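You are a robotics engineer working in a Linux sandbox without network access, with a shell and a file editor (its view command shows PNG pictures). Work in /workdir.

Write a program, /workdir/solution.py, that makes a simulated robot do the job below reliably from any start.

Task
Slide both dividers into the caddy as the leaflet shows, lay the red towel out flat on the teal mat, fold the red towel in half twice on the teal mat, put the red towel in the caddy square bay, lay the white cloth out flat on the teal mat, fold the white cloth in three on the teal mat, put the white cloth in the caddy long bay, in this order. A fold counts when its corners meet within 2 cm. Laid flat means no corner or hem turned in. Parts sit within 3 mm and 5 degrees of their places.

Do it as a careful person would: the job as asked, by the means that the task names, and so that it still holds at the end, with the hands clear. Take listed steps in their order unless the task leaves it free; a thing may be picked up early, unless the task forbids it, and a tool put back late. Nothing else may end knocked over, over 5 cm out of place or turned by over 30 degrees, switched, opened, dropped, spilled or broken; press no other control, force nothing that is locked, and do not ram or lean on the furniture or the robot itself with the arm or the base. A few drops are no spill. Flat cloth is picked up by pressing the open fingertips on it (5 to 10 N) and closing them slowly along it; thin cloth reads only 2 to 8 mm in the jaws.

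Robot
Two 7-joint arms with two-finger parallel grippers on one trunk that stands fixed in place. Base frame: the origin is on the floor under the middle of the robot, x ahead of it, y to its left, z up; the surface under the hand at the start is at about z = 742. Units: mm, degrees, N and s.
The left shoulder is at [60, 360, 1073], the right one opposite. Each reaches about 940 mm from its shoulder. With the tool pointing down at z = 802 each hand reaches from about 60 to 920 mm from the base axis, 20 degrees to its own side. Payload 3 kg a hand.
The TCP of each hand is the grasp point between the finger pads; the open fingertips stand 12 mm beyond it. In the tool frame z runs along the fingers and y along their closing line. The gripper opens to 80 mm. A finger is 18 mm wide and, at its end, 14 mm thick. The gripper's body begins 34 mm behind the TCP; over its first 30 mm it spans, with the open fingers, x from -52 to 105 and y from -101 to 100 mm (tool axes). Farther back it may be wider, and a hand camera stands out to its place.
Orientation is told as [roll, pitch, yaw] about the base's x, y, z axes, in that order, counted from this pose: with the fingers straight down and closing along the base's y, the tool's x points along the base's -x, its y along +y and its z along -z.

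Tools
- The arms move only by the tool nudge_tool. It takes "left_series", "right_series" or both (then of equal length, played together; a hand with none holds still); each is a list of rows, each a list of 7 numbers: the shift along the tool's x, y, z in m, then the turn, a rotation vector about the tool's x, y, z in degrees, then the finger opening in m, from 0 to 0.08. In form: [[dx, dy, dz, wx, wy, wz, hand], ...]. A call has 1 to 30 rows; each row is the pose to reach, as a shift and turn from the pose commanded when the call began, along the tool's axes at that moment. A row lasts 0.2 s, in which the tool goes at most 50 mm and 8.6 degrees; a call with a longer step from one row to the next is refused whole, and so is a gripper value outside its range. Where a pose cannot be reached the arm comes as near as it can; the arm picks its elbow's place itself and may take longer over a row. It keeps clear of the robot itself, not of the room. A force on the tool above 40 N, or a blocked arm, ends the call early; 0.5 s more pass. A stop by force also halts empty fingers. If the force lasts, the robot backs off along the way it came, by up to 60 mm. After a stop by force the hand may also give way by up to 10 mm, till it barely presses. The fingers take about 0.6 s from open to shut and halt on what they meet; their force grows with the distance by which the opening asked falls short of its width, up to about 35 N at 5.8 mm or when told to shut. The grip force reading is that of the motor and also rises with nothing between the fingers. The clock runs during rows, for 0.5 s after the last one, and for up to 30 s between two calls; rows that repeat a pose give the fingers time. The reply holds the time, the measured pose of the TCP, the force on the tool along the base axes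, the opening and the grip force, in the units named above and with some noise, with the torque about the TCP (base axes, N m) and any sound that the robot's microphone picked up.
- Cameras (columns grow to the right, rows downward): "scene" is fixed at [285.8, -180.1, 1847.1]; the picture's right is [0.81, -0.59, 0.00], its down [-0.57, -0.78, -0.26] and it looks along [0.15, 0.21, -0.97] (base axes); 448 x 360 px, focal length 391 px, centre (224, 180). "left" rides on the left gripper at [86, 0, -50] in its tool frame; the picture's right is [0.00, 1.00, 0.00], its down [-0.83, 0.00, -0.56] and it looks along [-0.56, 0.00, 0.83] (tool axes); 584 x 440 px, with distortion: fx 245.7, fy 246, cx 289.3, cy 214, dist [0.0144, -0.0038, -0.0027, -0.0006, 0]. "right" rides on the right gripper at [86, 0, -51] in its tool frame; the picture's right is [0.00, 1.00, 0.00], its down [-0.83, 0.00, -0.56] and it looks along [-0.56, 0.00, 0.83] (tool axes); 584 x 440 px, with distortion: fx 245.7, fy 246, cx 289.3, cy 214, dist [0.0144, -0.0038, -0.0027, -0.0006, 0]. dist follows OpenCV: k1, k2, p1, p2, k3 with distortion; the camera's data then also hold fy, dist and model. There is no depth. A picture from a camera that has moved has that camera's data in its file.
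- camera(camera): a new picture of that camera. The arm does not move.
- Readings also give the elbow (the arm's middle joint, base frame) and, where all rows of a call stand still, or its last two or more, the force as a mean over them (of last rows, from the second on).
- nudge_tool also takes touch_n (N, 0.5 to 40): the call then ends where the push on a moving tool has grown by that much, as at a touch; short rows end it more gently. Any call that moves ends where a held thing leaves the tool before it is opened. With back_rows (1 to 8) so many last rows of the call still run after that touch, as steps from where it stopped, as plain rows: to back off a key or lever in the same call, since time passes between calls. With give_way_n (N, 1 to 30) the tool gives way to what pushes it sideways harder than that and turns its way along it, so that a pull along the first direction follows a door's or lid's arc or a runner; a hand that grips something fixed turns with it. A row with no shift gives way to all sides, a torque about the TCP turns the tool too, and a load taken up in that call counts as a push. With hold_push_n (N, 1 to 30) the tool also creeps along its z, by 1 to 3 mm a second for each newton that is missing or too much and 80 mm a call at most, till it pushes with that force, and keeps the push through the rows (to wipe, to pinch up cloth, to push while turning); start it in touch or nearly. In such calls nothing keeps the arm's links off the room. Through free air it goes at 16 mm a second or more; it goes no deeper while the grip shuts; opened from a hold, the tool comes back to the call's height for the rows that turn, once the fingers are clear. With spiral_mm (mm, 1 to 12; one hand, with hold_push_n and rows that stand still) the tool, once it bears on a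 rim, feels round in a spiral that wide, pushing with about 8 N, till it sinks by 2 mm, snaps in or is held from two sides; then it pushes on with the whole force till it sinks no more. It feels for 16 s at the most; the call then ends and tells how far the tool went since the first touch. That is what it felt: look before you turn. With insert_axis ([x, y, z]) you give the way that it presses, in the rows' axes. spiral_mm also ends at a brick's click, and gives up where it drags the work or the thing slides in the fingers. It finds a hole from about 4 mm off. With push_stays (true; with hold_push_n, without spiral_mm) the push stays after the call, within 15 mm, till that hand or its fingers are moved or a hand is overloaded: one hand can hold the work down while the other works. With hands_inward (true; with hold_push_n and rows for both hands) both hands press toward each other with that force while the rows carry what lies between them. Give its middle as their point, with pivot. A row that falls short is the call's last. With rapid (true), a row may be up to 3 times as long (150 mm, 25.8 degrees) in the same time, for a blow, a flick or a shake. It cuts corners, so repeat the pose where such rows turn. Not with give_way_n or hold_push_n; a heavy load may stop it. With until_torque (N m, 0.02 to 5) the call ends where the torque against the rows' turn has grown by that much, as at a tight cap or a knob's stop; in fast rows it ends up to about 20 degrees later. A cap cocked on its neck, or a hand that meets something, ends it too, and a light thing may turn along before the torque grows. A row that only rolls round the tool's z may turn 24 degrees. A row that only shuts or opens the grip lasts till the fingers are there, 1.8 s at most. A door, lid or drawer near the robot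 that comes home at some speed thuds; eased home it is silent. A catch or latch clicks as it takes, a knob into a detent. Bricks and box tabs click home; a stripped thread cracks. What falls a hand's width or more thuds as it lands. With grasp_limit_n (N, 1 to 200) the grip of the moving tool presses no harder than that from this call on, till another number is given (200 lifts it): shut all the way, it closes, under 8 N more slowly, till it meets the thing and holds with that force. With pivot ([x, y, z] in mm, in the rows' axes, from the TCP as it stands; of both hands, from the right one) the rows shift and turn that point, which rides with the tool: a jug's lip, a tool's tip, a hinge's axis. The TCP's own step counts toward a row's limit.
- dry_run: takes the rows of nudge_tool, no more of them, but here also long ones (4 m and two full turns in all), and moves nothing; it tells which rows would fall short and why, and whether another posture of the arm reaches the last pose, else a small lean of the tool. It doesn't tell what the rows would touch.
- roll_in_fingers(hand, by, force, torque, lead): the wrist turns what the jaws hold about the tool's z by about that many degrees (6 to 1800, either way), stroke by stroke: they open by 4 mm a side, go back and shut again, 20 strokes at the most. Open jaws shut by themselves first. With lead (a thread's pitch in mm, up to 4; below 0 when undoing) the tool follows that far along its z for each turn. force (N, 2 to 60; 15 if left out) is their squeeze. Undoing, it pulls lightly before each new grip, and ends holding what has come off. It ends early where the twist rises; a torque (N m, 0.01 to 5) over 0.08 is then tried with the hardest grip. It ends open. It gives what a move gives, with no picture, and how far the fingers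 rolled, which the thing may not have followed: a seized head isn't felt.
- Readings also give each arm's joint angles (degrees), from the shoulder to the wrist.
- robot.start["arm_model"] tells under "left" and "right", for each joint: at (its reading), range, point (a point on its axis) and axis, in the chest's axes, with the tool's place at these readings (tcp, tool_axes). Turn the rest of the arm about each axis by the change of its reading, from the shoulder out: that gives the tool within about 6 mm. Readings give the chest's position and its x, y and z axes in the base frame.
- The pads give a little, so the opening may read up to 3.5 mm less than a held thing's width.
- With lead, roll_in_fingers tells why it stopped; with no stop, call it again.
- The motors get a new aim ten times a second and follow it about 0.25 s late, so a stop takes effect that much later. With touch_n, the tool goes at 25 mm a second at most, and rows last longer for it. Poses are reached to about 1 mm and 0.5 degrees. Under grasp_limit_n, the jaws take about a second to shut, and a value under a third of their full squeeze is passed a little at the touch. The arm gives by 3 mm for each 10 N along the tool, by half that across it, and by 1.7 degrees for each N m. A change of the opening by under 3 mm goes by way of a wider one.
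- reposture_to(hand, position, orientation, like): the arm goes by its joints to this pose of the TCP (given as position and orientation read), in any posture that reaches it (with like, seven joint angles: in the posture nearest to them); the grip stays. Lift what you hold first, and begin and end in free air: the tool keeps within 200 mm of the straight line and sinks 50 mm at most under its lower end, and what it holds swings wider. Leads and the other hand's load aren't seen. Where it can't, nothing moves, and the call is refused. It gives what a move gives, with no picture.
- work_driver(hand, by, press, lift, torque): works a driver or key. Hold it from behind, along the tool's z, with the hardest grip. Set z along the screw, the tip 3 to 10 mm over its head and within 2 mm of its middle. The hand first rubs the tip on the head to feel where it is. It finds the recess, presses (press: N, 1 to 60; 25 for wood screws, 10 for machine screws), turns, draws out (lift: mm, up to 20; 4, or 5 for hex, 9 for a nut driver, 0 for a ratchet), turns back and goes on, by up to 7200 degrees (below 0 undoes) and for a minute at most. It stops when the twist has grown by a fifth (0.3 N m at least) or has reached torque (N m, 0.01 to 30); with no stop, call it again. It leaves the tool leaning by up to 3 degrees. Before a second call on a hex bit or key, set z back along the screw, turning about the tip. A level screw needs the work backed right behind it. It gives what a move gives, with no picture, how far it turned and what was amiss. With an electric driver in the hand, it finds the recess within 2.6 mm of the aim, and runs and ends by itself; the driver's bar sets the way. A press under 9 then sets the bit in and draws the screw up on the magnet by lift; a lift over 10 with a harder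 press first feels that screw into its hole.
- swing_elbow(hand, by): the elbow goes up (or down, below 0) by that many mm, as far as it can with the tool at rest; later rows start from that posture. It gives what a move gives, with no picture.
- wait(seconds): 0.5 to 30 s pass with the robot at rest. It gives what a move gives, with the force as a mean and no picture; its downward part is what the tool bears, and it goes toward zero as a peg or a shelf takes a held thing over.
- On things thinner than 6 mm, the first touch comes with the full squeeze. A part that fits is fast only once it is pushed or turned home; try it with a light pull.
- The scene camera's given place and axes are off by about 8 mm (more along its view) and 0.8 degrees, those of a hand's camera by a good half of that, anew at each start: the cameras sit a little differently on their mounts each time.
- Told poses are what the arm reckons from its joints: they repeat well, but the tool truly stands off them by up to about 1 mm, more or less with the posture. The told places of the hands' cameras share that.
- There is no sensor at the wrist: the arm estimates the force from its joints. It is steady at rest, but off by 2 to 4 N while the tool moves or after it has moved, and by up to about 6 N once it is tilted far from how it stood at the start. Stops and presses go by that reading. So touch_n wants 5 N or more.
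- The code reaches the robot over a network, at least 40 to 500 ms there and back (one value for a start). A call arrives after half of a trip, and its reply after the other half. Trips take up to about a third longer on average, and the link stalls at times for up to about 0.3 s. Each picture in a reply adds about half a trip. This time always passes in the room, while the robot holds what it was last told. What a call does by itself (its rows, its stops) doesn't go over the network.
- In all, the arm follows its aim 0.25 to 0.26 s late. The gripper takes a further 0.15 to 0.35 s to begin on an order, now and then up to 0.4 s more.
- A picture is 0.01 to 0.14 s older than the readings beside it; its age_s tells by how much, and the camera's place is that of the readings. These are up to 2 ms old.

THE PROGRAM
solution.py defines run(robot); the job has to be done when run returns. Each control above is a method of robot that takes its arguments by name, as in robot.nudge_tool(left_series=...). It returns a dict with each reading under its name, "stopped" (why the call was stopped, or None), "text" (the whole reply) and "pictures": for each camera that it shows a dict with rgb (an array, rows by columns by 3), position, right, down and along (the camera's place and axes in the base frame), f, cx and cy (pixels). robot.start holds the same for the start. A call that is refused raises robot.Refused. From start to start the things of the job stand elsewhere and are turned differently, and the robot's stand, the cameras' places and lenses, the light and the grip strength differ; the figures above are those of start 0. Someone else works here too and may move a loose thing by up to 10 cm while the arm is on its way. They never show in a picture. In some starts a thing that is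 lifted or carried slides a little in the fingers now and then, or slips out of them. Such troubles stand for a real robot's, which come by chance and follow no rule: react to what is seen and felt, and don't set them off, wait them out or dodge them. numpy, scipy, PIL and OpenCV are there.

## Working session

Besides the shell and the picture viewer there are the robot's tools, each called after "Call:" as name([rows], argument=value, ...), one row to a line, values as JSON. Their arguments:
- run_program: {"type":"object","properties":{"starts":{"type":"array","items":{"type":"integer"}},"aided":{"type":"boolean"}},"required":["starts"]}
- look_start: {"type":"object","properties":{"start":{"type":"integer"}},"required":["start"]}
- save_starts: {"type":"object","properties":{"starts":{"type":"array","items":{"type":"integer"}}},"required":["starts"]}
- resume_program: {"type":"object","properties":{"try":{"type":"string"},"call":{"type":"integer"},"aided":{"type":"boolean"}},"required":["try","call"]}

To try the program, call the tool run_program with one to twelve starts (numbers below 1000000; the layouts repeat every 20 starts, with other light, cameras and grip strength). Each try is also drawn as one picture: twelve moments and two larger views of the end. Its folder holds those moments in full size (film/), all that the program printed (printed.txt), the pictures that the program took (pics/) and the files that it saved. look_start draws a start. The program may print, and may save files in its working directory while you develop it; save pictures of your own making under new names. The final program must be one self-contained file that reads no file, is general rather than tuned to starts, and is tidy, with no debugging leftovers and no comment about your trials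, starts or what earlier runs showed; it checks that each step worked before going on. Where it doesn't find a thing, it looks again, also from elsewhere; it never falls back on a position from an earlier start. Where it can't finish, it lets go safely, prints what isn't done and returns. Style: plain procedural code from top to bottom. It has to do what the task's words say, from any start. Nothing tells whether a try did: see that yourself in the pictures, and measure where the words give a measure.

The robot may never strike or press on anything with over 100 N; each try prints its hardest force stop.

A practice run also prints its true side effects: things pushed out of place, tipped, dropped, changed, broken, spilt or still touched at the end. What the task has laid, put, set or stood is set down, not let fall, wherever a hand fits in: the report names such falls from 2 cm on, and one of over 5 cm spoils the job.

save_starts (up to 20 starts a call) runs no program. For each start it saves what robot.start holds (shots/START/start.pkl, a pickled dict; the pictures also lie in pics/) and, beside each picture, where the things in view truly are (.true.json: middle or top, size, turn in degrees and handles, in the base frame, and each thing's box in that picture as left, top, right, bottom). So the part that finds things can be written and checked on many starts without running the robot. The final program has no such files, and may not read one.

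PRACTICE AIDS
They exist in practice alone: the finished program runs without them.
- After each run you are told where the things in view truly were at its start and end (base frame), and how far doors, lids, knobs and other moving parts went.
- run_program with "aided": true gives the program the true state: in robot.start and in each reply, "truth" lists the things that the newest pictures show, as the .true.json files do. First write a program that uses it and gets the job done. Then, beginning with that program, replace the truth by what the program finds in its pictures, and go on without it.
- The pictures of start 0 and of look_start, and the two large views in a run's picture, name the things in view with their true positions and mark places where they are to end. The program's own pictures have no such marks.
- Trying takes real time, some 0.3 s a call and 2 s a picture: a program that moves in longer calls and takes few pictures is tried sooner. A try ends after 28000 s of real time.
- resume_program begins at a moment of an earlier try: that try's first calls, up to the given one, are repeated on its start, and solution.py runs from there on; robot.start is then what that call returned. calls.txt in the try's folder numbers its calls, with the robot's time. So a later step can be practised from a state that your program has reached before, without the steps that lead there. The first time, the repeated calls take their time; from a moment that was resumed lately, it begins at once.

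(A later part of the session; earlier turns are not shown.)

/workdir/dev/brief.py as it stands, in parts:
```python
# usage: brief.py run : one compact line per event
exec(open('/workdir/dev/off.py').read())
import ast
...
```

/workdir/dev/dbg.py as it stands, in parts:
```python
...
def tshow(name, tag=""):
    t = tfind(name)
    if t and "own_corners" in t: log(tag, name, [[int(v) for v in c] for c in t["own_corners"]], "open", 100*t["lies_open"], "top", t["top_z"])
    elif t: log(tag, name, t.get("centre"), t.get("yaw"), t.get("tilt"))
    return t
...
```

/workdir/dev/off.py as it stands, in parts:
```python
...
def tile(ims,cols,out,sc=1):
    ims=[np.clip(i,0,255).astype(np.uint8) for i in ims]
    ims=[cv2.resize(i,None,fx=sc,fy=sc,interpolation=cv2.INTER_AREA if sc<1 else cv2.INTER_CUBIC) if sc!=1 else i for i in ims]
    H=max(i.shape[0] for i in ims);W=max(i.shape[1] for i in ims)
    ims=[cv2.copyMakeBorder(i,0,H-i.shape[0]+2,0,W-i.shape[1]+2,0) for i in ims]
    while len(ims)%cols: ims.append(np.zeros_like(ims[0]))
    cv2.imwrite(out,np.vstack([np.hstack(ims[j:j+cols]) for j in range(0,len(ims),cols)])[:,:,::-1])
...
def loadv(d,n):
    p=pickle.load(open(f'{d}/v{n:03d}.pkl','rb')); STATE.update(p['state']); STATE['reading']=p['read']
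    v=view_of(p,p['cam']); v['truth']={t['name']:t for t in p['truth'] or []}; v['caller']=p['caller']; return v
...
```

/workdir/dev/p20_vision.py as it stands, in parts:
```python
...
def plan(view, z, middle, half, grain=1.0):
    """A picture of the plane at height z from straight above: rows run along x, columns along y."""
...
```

```bash
cd /workdir; cat dev/p40_dividers.py
```

```text
# ---------------------------------------------------------------- the dividers
# A plate is a dict of its middle, its length and its frame: along it, through it, and up its height.

def standing_plate(kind, xy, angle, top):
    return {"middle": at(xy, top - DIVIDER_HEIGHT / 2), "length": DIVIDER_LENGTH[kind],
            "frame": Rotation.from_euler("z", angle, degrees=True).as_matrix()}


def plate_point(plate, along=0.0, through=0.0, up=0.0):
    return plate["middle"] + plate["frame"] @ [along, through, up]


def plate_corners(plate, margin=0.0):
    half = np.array([plate["length"], DIVIDER_THICKNESS, DIVIDER_HEIGHT]) / 2 + margin
    return np.array([plate_point(plate, *(half * signs)) for signs in itertools.product((-1, 1), repeat=3)])


def shifted(plate, change):
    """The plate shifted along and turned about its own axes."""
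    return dict(plate, middle=plate_point(plate, *change[:3]),
                frame=plate["frame"] @ Rotation.from_rotvec(change[3:], degrees=True).as_matrix())


def seated_plate(kind):
    """Where the leaflet has this divider."""
    caddy = STATE["caddy"]
    top = rim_level() - CADDY_HEIGHT + CADDY_WALL + DIVIDER_HEIGHT
    if kind == "long":
        return standing_plate(kind, in_caddy(caddy, 0, LONG_SLOT), caddy["angle"], top)
    left = (LONG_SLOT + DIVIDER_THICKNESS / 2 + CADDY_SIZE / 2 - CADDY_WALL) / 2
    return standing_plate(kind, in_caddy(caddy, SHORT_SLOT, left), caddy["angle"] - 90, top)


def plate_edges(view, plate, reach):
    """The plate's outline in a picture: for each edge, its ends in the plate's axes and its pixels."""
    half = np.array([plate["length"], DIVIDER_THICKNESS, DIVIDER_HEIGHT]) / 2
    signal = light(view, (0, 0.2, -1))
    near_yellow = ndimage.binary_dilation(colour_mask(view["rgb"], "yellow"), iterations=5).astype(np.float32)
    eye = (view["place"] - plate["middle"]) @ plate["frame"]
    for (a, b, run), sign_a, sign_b in itertools.product(((0, 1, 2), (1, 2, 0)), (-1, 1), (-1, 1)):
        ends = np.zeros((2, 3))
        ends[:, a], ends[:, b], ends[:, run] = sign_a * half[a], sign_b * half[b], (-half[run], half[run])
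        if (sign_a * eye[a] > half[a]) == (sign_b * eye[b] > half[b]):
            continue
        start, end = (plate_point(plate, *point) for point in ends)
        pixels = edge_pixels(view, signal, start, end, unit(plate["middle"] - (start + end) / 2), reach, 1.0)
        if len(pixels):
            inward = np.cross(start - view["place"], end - view["place"]) @ (plate["middle"] - view["place"]) > 0
            yield ends if inward else ends[::-1], pixels[sample(near_yellow, pixels[None])[0] > 0.5]


def fit_plate(views, plate, free, reaches):
    """Fit the plate to its yellow outline, changing only the free ones of its six freedoms and allowing for blur.

    Returns the plate and how many points of the outline agree with it.
    """
    for reach in reaches:
        edges = [(view, *edge) for view in views for edge in plate_edges(view, plate, reach)]

        def moved(values):
            change = np.zeros(6)
            change[list(free)] = values[1:]
            return shifted(plate, change)

        def errors(values):
            trial = moved(values)
            return np.concatenate([values[:1], values[1:] / 30] + [
                misses(view, pixels, plate_point(trial, *ends[0]), plate_point(trial, *ends[1])) - values[0]
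                for view, ends, pixels in edges])

        best = least_squares(errors, np.zeros(len(free) + 1), loss="cauchy", f_scale=max(0.6, reach / 4), max_nfev=25).x
        agreeing = int(np.sum(np.abs(errors(best)[len(best):]) < 1.0))
        plate = moved(best)
    return plate, agreeing


def spot_divider(view, kind):
    """The two ends of the middle line of the divider's picture, as points at about its height; or None."""
    yellow = (ndimage.binary_closing(colour_mask(view["rgb"], "yellow"), iterations=2) & (view["free"] > 0)).astype(np.uint8)
    if kind == "short":
        cv2.fillConvexPoly(yellow, cv2.convexHull(pixels_of(view, plate_corners(seated_plate("long"), 3)).astype(np.int32)), 0)
    level = STATE["mat"]["z"] + DIVIDER_HEIGHT / 2
    for part in blobs(yellow, 120):
        middle, angle, length, width = box_round(on_plane(view, np.argwhere(part)[:, ::-1], level * UP)[:, :2])
        if 0.75 < length / DIVIDER_LENGTH[kind] < 1.25 and width < 85:
            return np.array([at(middle + way * length / 2 * towards(angle), level) for way in (-1, 1)])
    return None


def sight_divider(kind, views):
    """The divider as it stands or lies, from two views across it; or None."""
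    lines, guesses = [spot_divider(view, kind) for view in views], []
    for line in (line for line in lines if line is not None):
        guesses.append(standing_plate(kind, line.mean(axis=0), heading(line[1] - line[0]), line[0, 2] + DIVIDER_HEIGHT / 2))
    if len(guesses) == 2:
        ends = on_plane(views[0], pixels_of(views[0], lines[0]), views[1]["place"], np.cross(*(lines[1] - views[1]["place"])))
        along = unit(ends[1] - ends[0])
        through = unit(np.cross(UP, along))
        plate = dict(guesses[0], middle=ends.mean(axis=0), frame=np.column_stack([along, through, np.cross(along, through)]))
        guesses += [shifted(plate, [0, 0, 0, roll, 0, 0]) for roll in (0, 90, -45, 45)]
    plate, agreeing = max((fit_plate(views, guess, range(6), (9, 4, 2)) for guess in guesses), key=lambda fit: fit[1], default=(None, 0))
    if plate: log("sighted", plate["middle"], heading(plate["frame"][:, 0]), "up", plate["frame"][:, 2] * 100, agreeing)  #D
    return shifted(plate, [0, 0, 0, 180 * (plate["frame"][2, 2] < 0), 0, 0]) if agreeing >= 140 else None


def find_divider(kind):
    for aside in (130, 70):
        ends = search(lambda view: spot_divider(view, kind), kind + " divider")
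        middle, sideways = ends.mean(axis=0)[:2], across(unit(ends[1] - ends[0]))
        hand = nearer_hand(middle)
        park(other(hand))
        spots = [np.minimum(middle + way * aside * sideways, [640, 500]) for way in (1, -1)]
        plate = sight_divider(kind, [look_down(hand, spot, 350) for spot in spots])
        tshow(kind + " divider")  #D
        if plate is not None:
            return plate
    raise Trouble(f"the {kind} divider was not made out")


def by_its_ribs(view, plate):
    """The long divider, seen edge on, with its frame turned so that its ribs lie as they must in the caddy."""
    plate = fit_plate([view], plate, (0, 1, 5), (8, 3))[0]
    blueness = tints(view["rgb"])[1]
    ways = [shifted(plate, [0, 0, 0, *turn]) for turn in np.vstack([np.zeros(3), 180 * np.eye(3)])]
    ribs = [sample(blueness, pixels_of(view, [[plate_point(way, SHORT_SLOT + along, through, 0)
                                               for along in (-5, -4, 4, 5) for through in (5, 6, 7)]])).mean() for way in ways]
    log("ribs", np.array(ribs) * 10)  #D
    return ways[int(np.argmin(ribs))]


def in_hand(hand, plate):
    return dict(plate, middle=(plate["middle"] - position(hand)) @ axes(hand), frame=axes(hand).T @ plate["frame"])


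def as_gripped(hand, plate):
    """The plate in the hand's axes, squared up and centred as the shut fingers leave it."""
    held = in_hand(hand, plate)
    return dict(held, middle=held["middle"] * [1, 0, 1], frame=np.round(held["frame"]))


def out_of_hand(hand, held):
    return dict(held, middle=position(hand) + axes(hand) @ held["middle"], frame=axes(hand) @ held["frame"])


def hand_for(held, plate, raised=0.0):
    """The waypoint that puts the held plate in the given one's place, or so much above it."""
    pose = plate["frame"] @ held["frame"].T
    return plate["middle"] + raised * UP - pose @ held["middle"], pose


def check_holding(hand):
    if not holding(hand):
        raise Trouble("the divider is not in the fingers")


def tool_axes(camera_side, pointing):
    """Tool axes with the fingers pointing this way and the camera as near as can be to that side."""
    closing = unit(np.cross(pointing, camera_side))
    return np.column_stack([np.cross(closing, unit(pointing)), closing, unit(pointing)])


def not_too_steep(direction, most=24.0):
    """The direction, brought to within that angle of the vertical."""
    lean = min(math.acos(min(unit(direction)[2], 1.0)), math.radians(most))
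    return at(math.sin(lean) * unit(direction[:2]), math.cos(lean))


def pick_up_lying(plate):
    """Grip the lying divider across its breadth, towards one end and with the camera over that end, and lift it."""
    off_middle = min(75.0, plate["length"] / 2 - 24)
    if abs(plate["frame"][2, 1]) > 0.95 and plate["middle"][2] < STATE["mat"]["z"] + 8:
        along, through = at(unit(plate["frame"][:2, 0]), 0), UP * np.sign(plate["frame"][2, 1])
        plate = dict(plate, middle=at(plate["middle"], STATE["mat"]["z"] + 2), frame=np.column_stack([along, through, np.cross(along, through)]))
    normal = plate["frame"][:, 1] * np.sign(plate["frame"][2, 1])
    options = []
    for hand, way in itertools.product(HANDS, (1, -1)):
        outward = way * plate["frame"][:, 0]
        spot, pose = plate["middle"] + off_middle * outward + (TIP - 3) * normal, tool_axes(outward, -not_too_steep(normal))
        cost = (100 * (hand == "right") + 10 * max(abs(stretch_to(hand, spot) - 560) - 200, 0) + 3 * max(spot[0] - 620, 0)
                + abs(yaw_and_lean(hand, pose)[0] + 60 * SIDE[hand]))
        options.append((cost, hand, spot, pose))
    _, hand, spot, pose = min(options, key=lambda option: option[0])
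    park(other(hand))
    swing(hand, spot + 150 * UP, pose)
    go({hand: [(spot + 150 * UP, pose, 80.0), (spot - 24 * pose[:, 2],)]}, rest=1)
    move({hand: (spot + 8 * pose[:, 2],)}, step=3.0, touch_n=6)
    set_grip({hand: 0.0}, 2)
    show("across", [hand])  #D
    if not 40 < opening(hand) < 58:
        set_grip({hand: 80.0})
        raise Trouble("the lying divider was not caught")
    held = in_hand(hand, plate)
    go({hand: (position(hand) + 110 * UP,)}, step=15.0)
    return hand, dict(held, middle=np.array([held["middle"][0], 0.0, TIP - 2.5]), frame=np.round(held["frame"]))


def take_lying(kind, plate):
    """Pick up a lying divider and pass it to the other hand, which takes it by its upper edge; returns that hand and its hold."""
    giver, held = pick_up_lying(plate)
    taker, middle = other(giver), at(on_mat(-5, -20), STATE["mat"]["z"] + 190)
    normal, rising = unit([0, SIDE[giver], 1]), unit([0, -SIDE[giver], 1])
    first = 1 if axes(giver)[0, 0] > 0 else -1
    for way in (first, -first):
        outward, level = np.array([way, 0.0, 0.0]), tool_axes([way, 0, 0], -UP)
        go({giver: [(middle - pose @ held["middle"], pose) for pose in (level, tool_axes(outward, -normal))]}, step=24.0, rest=1)
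        check_holding(giver)
        plate = out_of_hand(giver, held)
        if kind == "short":
            plate = shifted(plate, [0, 0, 0, 180 * (plate["frame"][:, 2] @ rising < 0), 0, 0])
            break
        pose = tool_axes([-1, 0, 0], -rising)
        swing(taker, plate["middle"] + 230 * rising + [130, 0, 0], pose)
        go({taker: (plate["middle"] + 230 * rising + [130, 0, 0], pose, 80.0)}, rest=1)
        plate = by_its_ribs(look(taker), plate)
        if plate["frame"][:, 2] @ rising > 0:
            break
        park(taker)
    spot, pose = plate["middle"] - abs(held["middle"][0]) * outward + (DIVIDER_HEIGHT / 2 - 11) * rising, tool_axes(-outward, -rising)
    swing(taker, spot + 130 * rising, pose)
    go({taker: [(spot + 130 * rising, pose, 36.0), (spot + 50 * rising,)]}, rest=1)
    if move({taker: (spot,)}, step=10.0, rest=1):
        raise Trouble("the hands met as they passed the divider on")
    set_grip({taker: 0.0}, 2)
    show("passed"); tshow(kind + " divider")  #D
    check_holding(taker)
    held = as_gripped(taker, plate)
    set_grip({giver: 72.0})
    go({giver: (position(giver) + 110 * normal,)}, step=20.0)
    park(giver)
    go({taker: (middle - 30 * UP, tool_axes(-outward, -UP))}, step=24.0)
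    return taker, held


def take_standing(hand, plate, goal):
    """Grip the standing plate by its upper edge, at a spot that the hand can also bring to the goal, and lift it."""
    options = []
    for along, way in itertools.product(np.arange(-plate["length"] / 2 + 42, plate["length"] / 2 - 41, 7.0), (1, -1)):
        if plate["length"] > 200 and abs(along - SHORT_SLOT) < 24:
            continue
        yaws = [wrapped(heading(-way * each["frame"][:, 0]), -70 * SIDE[hand]) for each in (plate, goal)]
        stretch = max(stretch_to(hand, plate_point(each, along)) for each in (plate, goal))
        options.append((abs(along) + 10 * max(stretch - REACH + 14, 0) + sum(abs(yaw + 40 * SIDE[hand]) for yaw in yaws), along, way))
    _, along, way = min(options)
    spot, rising = plate_point(plate, along, 0, DIVIDER_HEIGHT / 2 - 11), plate["frame"][:, 2]
    rising = not_too_steep(rising) if rising[2] < 0.99 else UP
    go({hand: (spot + 70 * rising, tool_axes(way * plate["frame"][:, 0], -rising), 24.0)})
    if move({hand: (spot,)}, step=14.0, rest=1):
        raise Trouble("the fingers met something over the divider")
    set_grip({hand: 0.0}, 2)
    check_holding(hand)
    held = as_gripped(hand, plate)
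    go({hand: (spot + 70 * UP,)}, step=15.0)
    return held


def look_along(hand, held):
    """Measure the caddy across the plate with the holding hand's camera, first setting that by the plate, which runs midway between the fingers."""
    view = look(hand)
    half = np.array([[0.0, DIVIDER_THICKNESS / 2, 0.0], [0.0, -DIVIDER_THICKNESS / 2, 0.0]]) @ axes(hand).T
    plate = out_of_hand(hand, held)
    middle = (position(hand) - plate["middle"]) @ plate["frame"][:, 0]
    run = np.sign(axes(hand)[:, 0] @ plate["frame"][:, 0])
    start, end = (plate_point(plate, middle + run * reach, 0, DIVIDER_HEIGHT / 2) for reach in (30, 70))
    flanks = [edge_pixels(view, light(view, (0, 0.2, -1)), start + side, end + side, -unit(side), 12, 1.0) for side in half]
    if min(len(flank) for flank in flanks) >= 15:
        offset = np.mean([np.median((on_plane(view, flank, start, plate["frame"][:, 2]) - start) @ axes(hand)[:, 1]) for flank in flanks])
        log("through", offset * 10, [len(flank) for flank in flanks])  #D
        if abs(offset) < 3:
            STATE["mount"][hand] = STATE["mount"][hand] + offset * np.array([-1.15, 0, 0, 0, 0.22, 0])
            view = mounted(view, STATE["mount"][hand])
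    caddy = fit_caddy(view, STATE["caddy"], unit(plate["frame"][:2, 1]))
    log("along", caddy and (caddy["middle"].round(2).tolist(), round(float(caddy["angle"]), 2)))  #D
    STATE["caddy"] = caddy or STATE["caddy"]
    return caddy is not None


def look_from_side(hand, held):
    """Measure with the other hand's camera, against the caddy, how far along, how high and how level the plate is held."""
    plate = out_of_hand(hand, held)
    sideways = plate["frame"][:, 1] * -SIDE[hand] * np.sign(plate["frame"][1, 1])
    go({other(hand): (*camera_pose(plate["middle"] + 320 * sideways + 200 * UP, heading(-sideways), -24.0), 80.0)}, rest=1)
    view = look(other(hand))
    yellow = ndimage.binary_opening(colour_mask(view["rgb"], "yellow"))
    points = (on_plane(view, np.argwhere(yellow)[:, ::-1], plate["middle"], sideways) - plate["middle"]) @ plate["frame"]
    points = points[(np.abs(points[:, 0]) < plate["length"] / 2 + 30) & (np.abs(points[:, 2]) < 40 + 0.2 * np.abs(points[:, 0]))]
    if len(points) < 400:
        raise Trouble("the divider was not seen in the fingers")
    middle, angle, _, _ = box_round(points[:, [0, 2]])
    plate, agreeing = max((fit_plate([view], guess, (0, 1, 2, 4), (7, 3, 2))
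                           for guess in (plate, shifted(plate, [middle[0], 0, middle[1], 0, -angle, 0]))), key=lambda fit: fit[1])
    caddy = fit_caddy(view, STATE["caddy"], towards(STATE["caddy"]["angle"]))
    if agreeing < 60 or caddy is None:
        raise Trouble("the divider was not made out over the caddy")
    plate["middle"] = plate["middle"] - at(caddy["middle"] - STATE["caddy"]["middle"], 0)
    sight = plate["middle"] - view["place"]
    plate["middle"] = plate["middle"] + sight * ((position(hand) - plate["middle"]) @ sideways) / (sight @ sideways)
    new = in_hand(hand, plate)
    log("side", agreeing, "caddy err", caddy["middle"] - STATE["caddy"]["middle"], "d", new["middle"] - held["middle"], Rotation.from_matrix(new["frame"] @ held["frame"].T).as_rotvec(degrees=True), "now", out_of_hand(hand, new)["middle"])  #D
    change = (new["middle"] - held["middle"]) * [1, 0, 1]
    trust = 0.5 if held["length"] < 200 and np.linalg.norm(change) < 3 else 1.0
    return dict(new, middle=held["middle"] + trust * change)


def aim_divider(hand, kind, held):
    """Bring the held divider over the caddy, measure both, and bring it over its slots."""
    clear, caddy = CADDY_HEIGHT + 38, STATE["caddy"]
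    lengthwise = standing_plate(kind, in_caddy(caddy, 0, LONG_SLOT if kind == "long" else 62.0), caddy["angle"], rim_level() + 14)
    if kind == "short" and abs(yaw_and_lean(hand, hand_for(held, seated_plate(kind))[1])[0] + 90 * SIDE[hand]) > 90:
        held = shifted(held, [0, 0, 0, 0, 0, 180])
    if kind == "short" and hand_for(held, lengthwise)[1][0, 0] > 0:
        lengthwise = shifted(lengthwise, [0, 0, 0, 0, 0, 180])
    hover, pose = hand_for(held, lengthwise, clear)
    go({hand: [(at(position(hand), hover[2]),), (hover, pose)]}, step=30.0, rest=1)
    check_holding(hand)
    if not look_along(hand, held):
        raise Trouble("the caddy is not where it was")
    held = look_from_side(hand, held)
    tshow(kind + " divider")  #D
    if kind == "short":
        park(other(hand))
    go({hand: hand_for(held, seated_plate(kind), clear)}, step=30.0, rest=1)
    check_holding(hand)
    if kind == "short":
        look_along(hand, held)
    return held


def plate_width(view):
    """How broad the held plate shows to its own hand's camera, which changes at once if it shifts in the fingers."""
    return (colour_mask(view["rgb"], "yellow") & (tints(view["rgb"])[1] < -0.6))[60:160, 200:380].sum() / 100


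def slide_in(hand, kind, held):
    """Lower the held divider into its slots, one end first, aiming afresh and a little to one side whenever it catches."""
    depth = CADDY_HEIGHT - CADDY_WALL
    for along, through, turn in ((0, 0, 0), (0, 0, 0), (0, 0.8, 0.25), (0, -0.8, -0.25), (1.5, -0.8, 0.25), (-1.5, 0.8, -0.25)):
        try:
            held = aim_divider(hand, kind, held)
        except Trouble as trouble:
            log("TROUBLE aim", trouble); show()  #D
            check_holding(hand)
            print(f"{kind} divider: {trouble}")
            find_caddy()
            continue
        goal = shifted(seated_plate(kind), [along, through, 0, 0, 0, turn])
        if kind == "long":
            far = np.sign(held["middle"] @ held["frame"][:, 0])
            steps = [(shifted(goal, [far * lead, 0, 0, 0, 3 * far, 0]), depth + rise) for lead, rise in ((-1.5, 12), (-1.5, -3), (1, -3))]
        else:
            steps = [(shifted(goal, [lead, 0, 0, 0, 0, 0]), depth + rise) for lead, rise in ((-2.5, 18), (-2.5, 6), (0, 4))]
        go({hand: hand_for(held, steps[0][0], steps[0][1] + 8)}, step=15.0)
        settle(hand, *hand_for(held, *steps[0]))
        show("settled", [hand]); log("want", hand_for(held, *steps[0])[0])  #D
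        before = plate_width(look(hand))
        tshow(kind + " divider")  #D
        why = move({hand: [hand_for(held, *step) for step in steps[1:] + [(goal, depth - 16)]]}, step=3.0, touch_n=10)
        after = plate_width(look(hand))
        show("entered", [hand]); log("width", before, after); tshow(kind + " divider")  #D
        check_holding(hand)
        if why or abs(after - before) > max(0.11 * before, 2.0):
            continue
        for _ in range(2):
            move({hand: hand_for(held, goal, -6.0)}, step=5.0, touch_n=10)
            show("bottom", [hand]); tshow(kind + " divider")  #D
            if out_of_hand(hand, held)["middle"][2] - goal["middle"][2] < 6:
                return
    raise Trouble(f"the {kind} divider does not go into its slots")


def end_rises(hand, kind):
    """How far the divider's upper edge stands above its place near its two ends, seen slantwise."""
    goal = seated_plate(kind)
    sideways = goal["frame"][:2, 1] * np.sign((SHOULDER[hand] - goal["middle"][:2]) @ goal["frame"][:2, 1])
    spot = at(goal["middle"][:2] + 190 * sideways, goal["middle"][2] + 230)
    go({hand: [(at(position(hand), max(position(hand)[2], spot[2] - 120)),), (*camera_pose(spot, heading(-sideways), 0.0), 80.0)]}, rest=1)
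    rises = rises_in(look(hand), kind)
    log("seated?", rises); tshow(kind + " divider")  #D
    return rises


def rises_in(view, kind):
    goal, heights = seated_plate(kind), np.arange(-20, 45, 0.5)
    behind = -np.sign((view["place"] - goal["middle"]) @ goal["frame"][:, 1]) * DIVIDER_THICKNESS / 2
    yellow = colour_mask(view["rgb"], "yellow").astype(np.float32)
    rises = []
    for end in (-1, 1):
        grid = [[plate_point(goal, end * (goal["length"] / 2 - inset), behind, DIVIDER_HEIGHT / 2 + height) for inset in (26, 32, 38)]
                for height in heights]
        rises.append(max(heights[sample(yellow, pixels_of(view, grid)).mean(axis=1) > 0.4], default=heights[0]))
    return np.array(rises)


def press_home(hand, kind, end):
    """Press the divider down near one end with the shut fingertips."""
    goal = seated_plate(kind)
    spot = plate_point(goal, end * (goal["length"] / 2 - 45), 0, DIVIDER_HEIGHT / 2 + TIP)
    hand = hand if stretch_to(hand, spot) < REACH - 14 else other(hand)
    park(other(hand))
    go({hand: [(spot + 120 * UP, turned(easy_yaw(hand, goal["frame"][:2, 0])), 0.0), (spot + 36 * UP,)]}, rest=1)
    move({hand: (spot - 3 * UP,)}, step=4.0, touch_n=12)
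    park(hand)


def take_divider(kind):
    """Find the divider and get it into a hand by its upper edge; returns that hand and its hold."""
    plate = find_divider(kind)
    if plate["frame"][2, 2] < 0.7:
        return take_lying(kind, plate)
    hand = "left" if stretch_to("left", plate["middle"]) < REACH - 10 else "right"
    park(other(hand))
    if kind == "long":
        plate = by_its_ribs(look_down(hand, plate["middle"][:2], 300), plate)
        if plate["frame"][2, 2] < 0:
            raise Trouble("the long divider stands upside down")
    return hand, take_standing(hand, plate, seated_plate(kind))


def fit_divider(kind):
    """Slide the divider into its slots and see that it sits there."""
    for _ in range(4):
        try:
            hand, held = take_divider(kind)
            slide_in(hand, kind, held)
            set_grip({hand: 20.0})
            go({hand: (position(hand) + 60 * UP,)})
            park(other(hand))
            rises = end_rises(hand, kind)
            if rises.max() > 6 and rises.min() > -10:
                press_home(hand, kind, 2 * int(np.argmax(rises)) - 1)
                rises = end_rises(hand, kind)
            if -10 < rises.min() and rises.max() < 8:
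                return
        except Trouble as trouble:
            print(f"{kind} divider: {trouble}")
            log("TROUBLE", trouble); show(); tshow(kind + " divider"); tshow("caddy")  #D
            let_go()
    raise Trouble(f"the {kind} divider is not in its place")
```

```bash
cd /workdir; for s in 0 2 5 8 9 16; do echo == $s;  awk '/VAR red/,/VAR white/' runs/044_start$s/log.txt | grep -B22 -A1 -m1 " F1 " | grep -v -E "swung|look" | tail -9 | cut -c1-200; done; grep -h ribs runs/044*/log.txt | python3 -c "
import sys
for l in sys.stdin: print([round(x,1) for x in eval(l[l.index('ribs')+5:])],end=' ')"
```

```text
== 0
[309|723] STOP stopped in row 4 (right hand): the force on the tool changed by as much as was asked; the commanded pose now lies on the
[309|723] gap 229.9
[334|783] CLOTH 33  [525.8, 62.1] 85.2 LxW 260.0 258.1 gap 9.6 area% 93.6
[334|783]  red towel [[416, 201, 758], [386, -48, 743], [639, -72, 747], [664, 180, 743]] open 100.0 top 758.0
[334|783] sides [248.5, 250.6, 249.3, 247.7] 63290.4
[360|850] pinched l: [533.6, 174.3, 756.8] [0.3, 7.9, -94.7] F[-0.9, -1.5, 7.5] w6.8 g31.5 r: [514.7, -48.6, 756.9] [0.0, 6.5, 85.1] F[-0.9, -0.5, 8.9] w2.2 g35.0 
[362|859] raised 2.2 2.2
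[387|927] CLOTH 34 F1 [545.5, 60.5] 89.2 LxW 262.3 132.0 gap 14.7 area% 46.0
[387|927]  red towel [[491, 193, 754], [490, -61, 745], [486, -65, 743], [514, 184, 743]] open 51.0 top 761.0
== 2
[270|625] STOP stopped in row 4 (left hand): the force on the tool changed by as much as was asked; the commanded pose now lies on the 
[270|625] gap 223.6
[292|682] CLOTH 33  [532.3, 52.8] 88.8 LxW 262.2 255.1 gap 13.1 area% 93.6
[292|682]  red towel [[407, 185, 756], [402, -69, 743], [653, -67, 744], [658, 180, 751]] open 100.0 top 757.0
[292|682] sides [250.5, 245.7, 250.5, 250.7] 63292.2
[313|733] pinched l: [534.3, 165.3, 757.3] [0.3, 8.0, -91.3] F[-3.2, -1.0, 9.2] w4.3 g4.1 r: [526.6, -58.9, 756.5] [0.1, 6.9, 89.3] F[-1.3, -1.0, 8.9] w4.7 g3.7 
[315|740] raised 2.5 2.5
[336|803] CLOTH 34 F1 [546.7, 60.9] -89.5 LxW 270.1 133.1 gap 12.6 area% 48.5
[336|803]  red towel [[490, 193, 763], [484, -64, 745], [484, -60, 743], [485, 188, 743]] open 53.0 top 763.0
== 5
[279|592] raised 9.5 2.8
[291|634] gap 233.4
[315|691] CLOTH 33  [531.0, 40.8] -89.1 LxW 260.8 252.9 gap 11.1 area% 92.6
[315|691]  red towel [[411, 168, 758], [408, -87, 743], [655, -78, 744], [657, 173, 744]] open 99.0 top 758.0
[315|691] sides [254.7, 240.9, 247.5, 250.2] 62606.0
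[338|750] pinched l: [529.1, 153.4, 757.2] [0.2, 7.7, -89.1] F[0.6, -0.9, 3.4] w2.5 g23.5 r: [527.0, -71.0, 756.9] [-0.3, 6.7, 91.1] F[0.8, 1.8, 9.0] w4.2 g4.5 
[340|758] raised 2.5 2.5
[362|814] CLOTH 34 F1 [542.1, 59.9] 89.1 LxW 265.2 134.3 gap 14.6 area% 48.0
[362|814]  red towel [[488, 191, 755], [492, -66, 743], [482, -62, 743], [486, 190, 743]] open 51.0 top 758.0
== 8
[317|725] sides [253.6, 246.1, 236.7, 251.0] 61144.1
[317|725] SMOOTH
[341|765] CLOTH 34  [506.6, 54.1] 0.8 LxW 264.4 262.7 gap 13.8 area% 96.0
[341|765]  red towel [[378, 183, 756], [376, -73, 743], [634, -67, 744], [631, 188, 743]] open 100.0 top 756.0
[341|765] sides [252.1, 252.4, 253.6, 253.2] 64909.8
[366|835] pinched l: [502.8, 166.9, 757.2] [0.2, 7.9, -89.2] F[-1.8, 0.3, 7.1] w7.6 g28.4 r: [505.7, -59.6, 757.0] [-0.1, 7.0, 90.9] F[-1.7, 0.0, 12.1] w2.4 g35.7 
[368|845] raised 7.1 2.4
[391|915] CLOTH 35 F1 [544.7, 63.6] -88.6 LxW 269.9 132.3 gap 23.9 area% 47.3
[391|915]  red towel [[489, 194, 756], [485, -62, 744], [485, -59, 743], [499, 191, 743]] open 52.0 top 766.0
== 9
[624|1636] gap 221.9
[647|1690] CLOTH 63  [525.6, 59.1] 89.4 LxW 263.3 251.5 gap 11.9 area% 91.3
[647|1690]  red towel [[400, 195, 743], [400, -61, 743], [645, -69, 744], [630, 184, 746]] open 96.0 top 759.0
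[647|1690] sides [258.2, 242.4, 243.7, 250.9] 61689.8
[647|1690] NOTFLAT
[665|1730] pinched l: [526.9, 171.4, 757.3] [0.5, 7.6, -90.6] F[0.7, -2.4, 4.5] w8.6 g17.3 r: [523.5, -53.6, 756.6] [-0.3, 6.9, 89.3] F[-1.6, -0.4, 9.8] w8.1 g24.3 
[666|1742] raised 1.8 7.3
[687|1812] CLOTH 64 F1 [541.2, 64.2] 88.9 LxW 258.9 135.3 gap 12.0 area% 47.1
[687|1812]  red towel [[485, 192, 743], [500, -66, 743], [480, -58, 751], [501, 194, 749]] open 50.0 top 759.0
== 16
[462|1187]  red towel [[402, 185, 747], [405, -62, 743], [660, -63, 747], [655, 178, 753]] open 99.0 top 757.0
[462|1187] sides [243.8, 247.4, 251.1, 244.1] 61644.6
[462|1187] NOTFLAT
[478|1219] JOLT l: [528.3, 169.2, 757.3] [0.0, 7.7, -89.7] F[-0.7, -0.7, 2.3] w27.4 g0.0 r: [528.2, -56.2, 757.0] [-0.2, 6.9, 90.5] F[-1.8, 1.1, 1.8] w24.4 g0.0 stopped in row 11 (right hand): the hel
[482|1235] JOLT l: [528.4, 169.2, 757.9] [-0.2, 7.9, -89.9] F[0.1, -0.7, 3.7] w11.1 g2.4 r: [529.7, -55.5, 756.7] [0.1, 6.7, 90.3] F[0.3, 0.4, 3.1] w10.4 g0.9 stopped in row 10 (left hand): the held t
[492|1269] pinched l: [528.9, 169.1, 757.2] [0.0, 7.9, -89.7] F[-1.4, -0.7, 6.4] w7.8 g25.5 r: [529.6, -55.4, 756.6] [-0.3, 7.0, 90.3] F[-0.7, 1.1, 7.1] w2.6 g32.0 
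[494|1275] raised 2.2 2.2
[516|1342] CLOTH 37 F1 [543.1, 62.6] -89.2 LxW 265.5 131.2 gap 17.6 area% 45.9
[516|1342]  red towel [[488, 195, 746], [483, -56, 746], [483, -62, 743], [511, 186, 743]] open 52.0 top 761.0
[-7.0, -1.1, -4.7, -0.5] [-6.5, -1.7, -4.0, -0.8] [-4.4, -2.2, -3.5, -0.6] [-5.2, -1.8, -4.5, -0.5] [-4.6, -0.8, -3.4, -0.5] [-6.4, -1.3, -4.4, -0.6] [-5.8, -1.0, -2.2, -0.5] [-4.1, -0.8, -3.1, -2.4] [-1.0, -0.4, -0.3, -0.4] [-5.0, -0.8, -3.5, -0.4] [-2.7, -0.7, -3.4, -2.1] [-4.0, -3.0, -3.1, -0.7] [-1.0, -5.6, 0.0, 0.0] [-5.5, -2.1, -3.8, -0.7] [-5.8, -1.6, -4.2, -0.5] 
```

```bash
cd /workdir; python3 - <<'E'
exec(open('/workdir/dev/off.py').read())
ims=[]
for s,n in ((0,33),(0,34),(0,35),(16,36),(16,37),(16,38),(8,34),(8,35),(2,34)):
    v=loadv(f'runs/044_start{s}',n); t=v['truth']['red towel']['own_corners']
    mid=np.array([t[3][0]-50 if t[3][0]>600 else 545,150.]); H=90; g=0.45
    c=plan(v,746,mid,H,g); im=c['rgb']; r=im[...,0]; m=im[...,0]>1.5*im[...,1]
    lo,hi=np.percentile(r[m],[0.5,99.8]); gr=np.clip((r-lo)/(hi-lo),0,1)*255
    im=np.where(m[...,None],gr[...,None]*np.array([1,.7,.7]),im*0.6).astype(np.uint8).copy()
    for kk,p in enumerate(t): cv2.circle(im,tuple(int(x) for x in ((np.array(p[:2])-c['origin'])/g)[::-1]),4,[(0,255,0),(255,255,0),(0,255,255),(0,0,255)][kk])
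    im=im[::-1,::-1].copy(); cv2.putText(im,f'{s}/{n}',(2,12),0,0.45,(255,255,0),1); ims.append(im)
tile(ims,3,'v/a.png')
E
```

```text
(no output)
```

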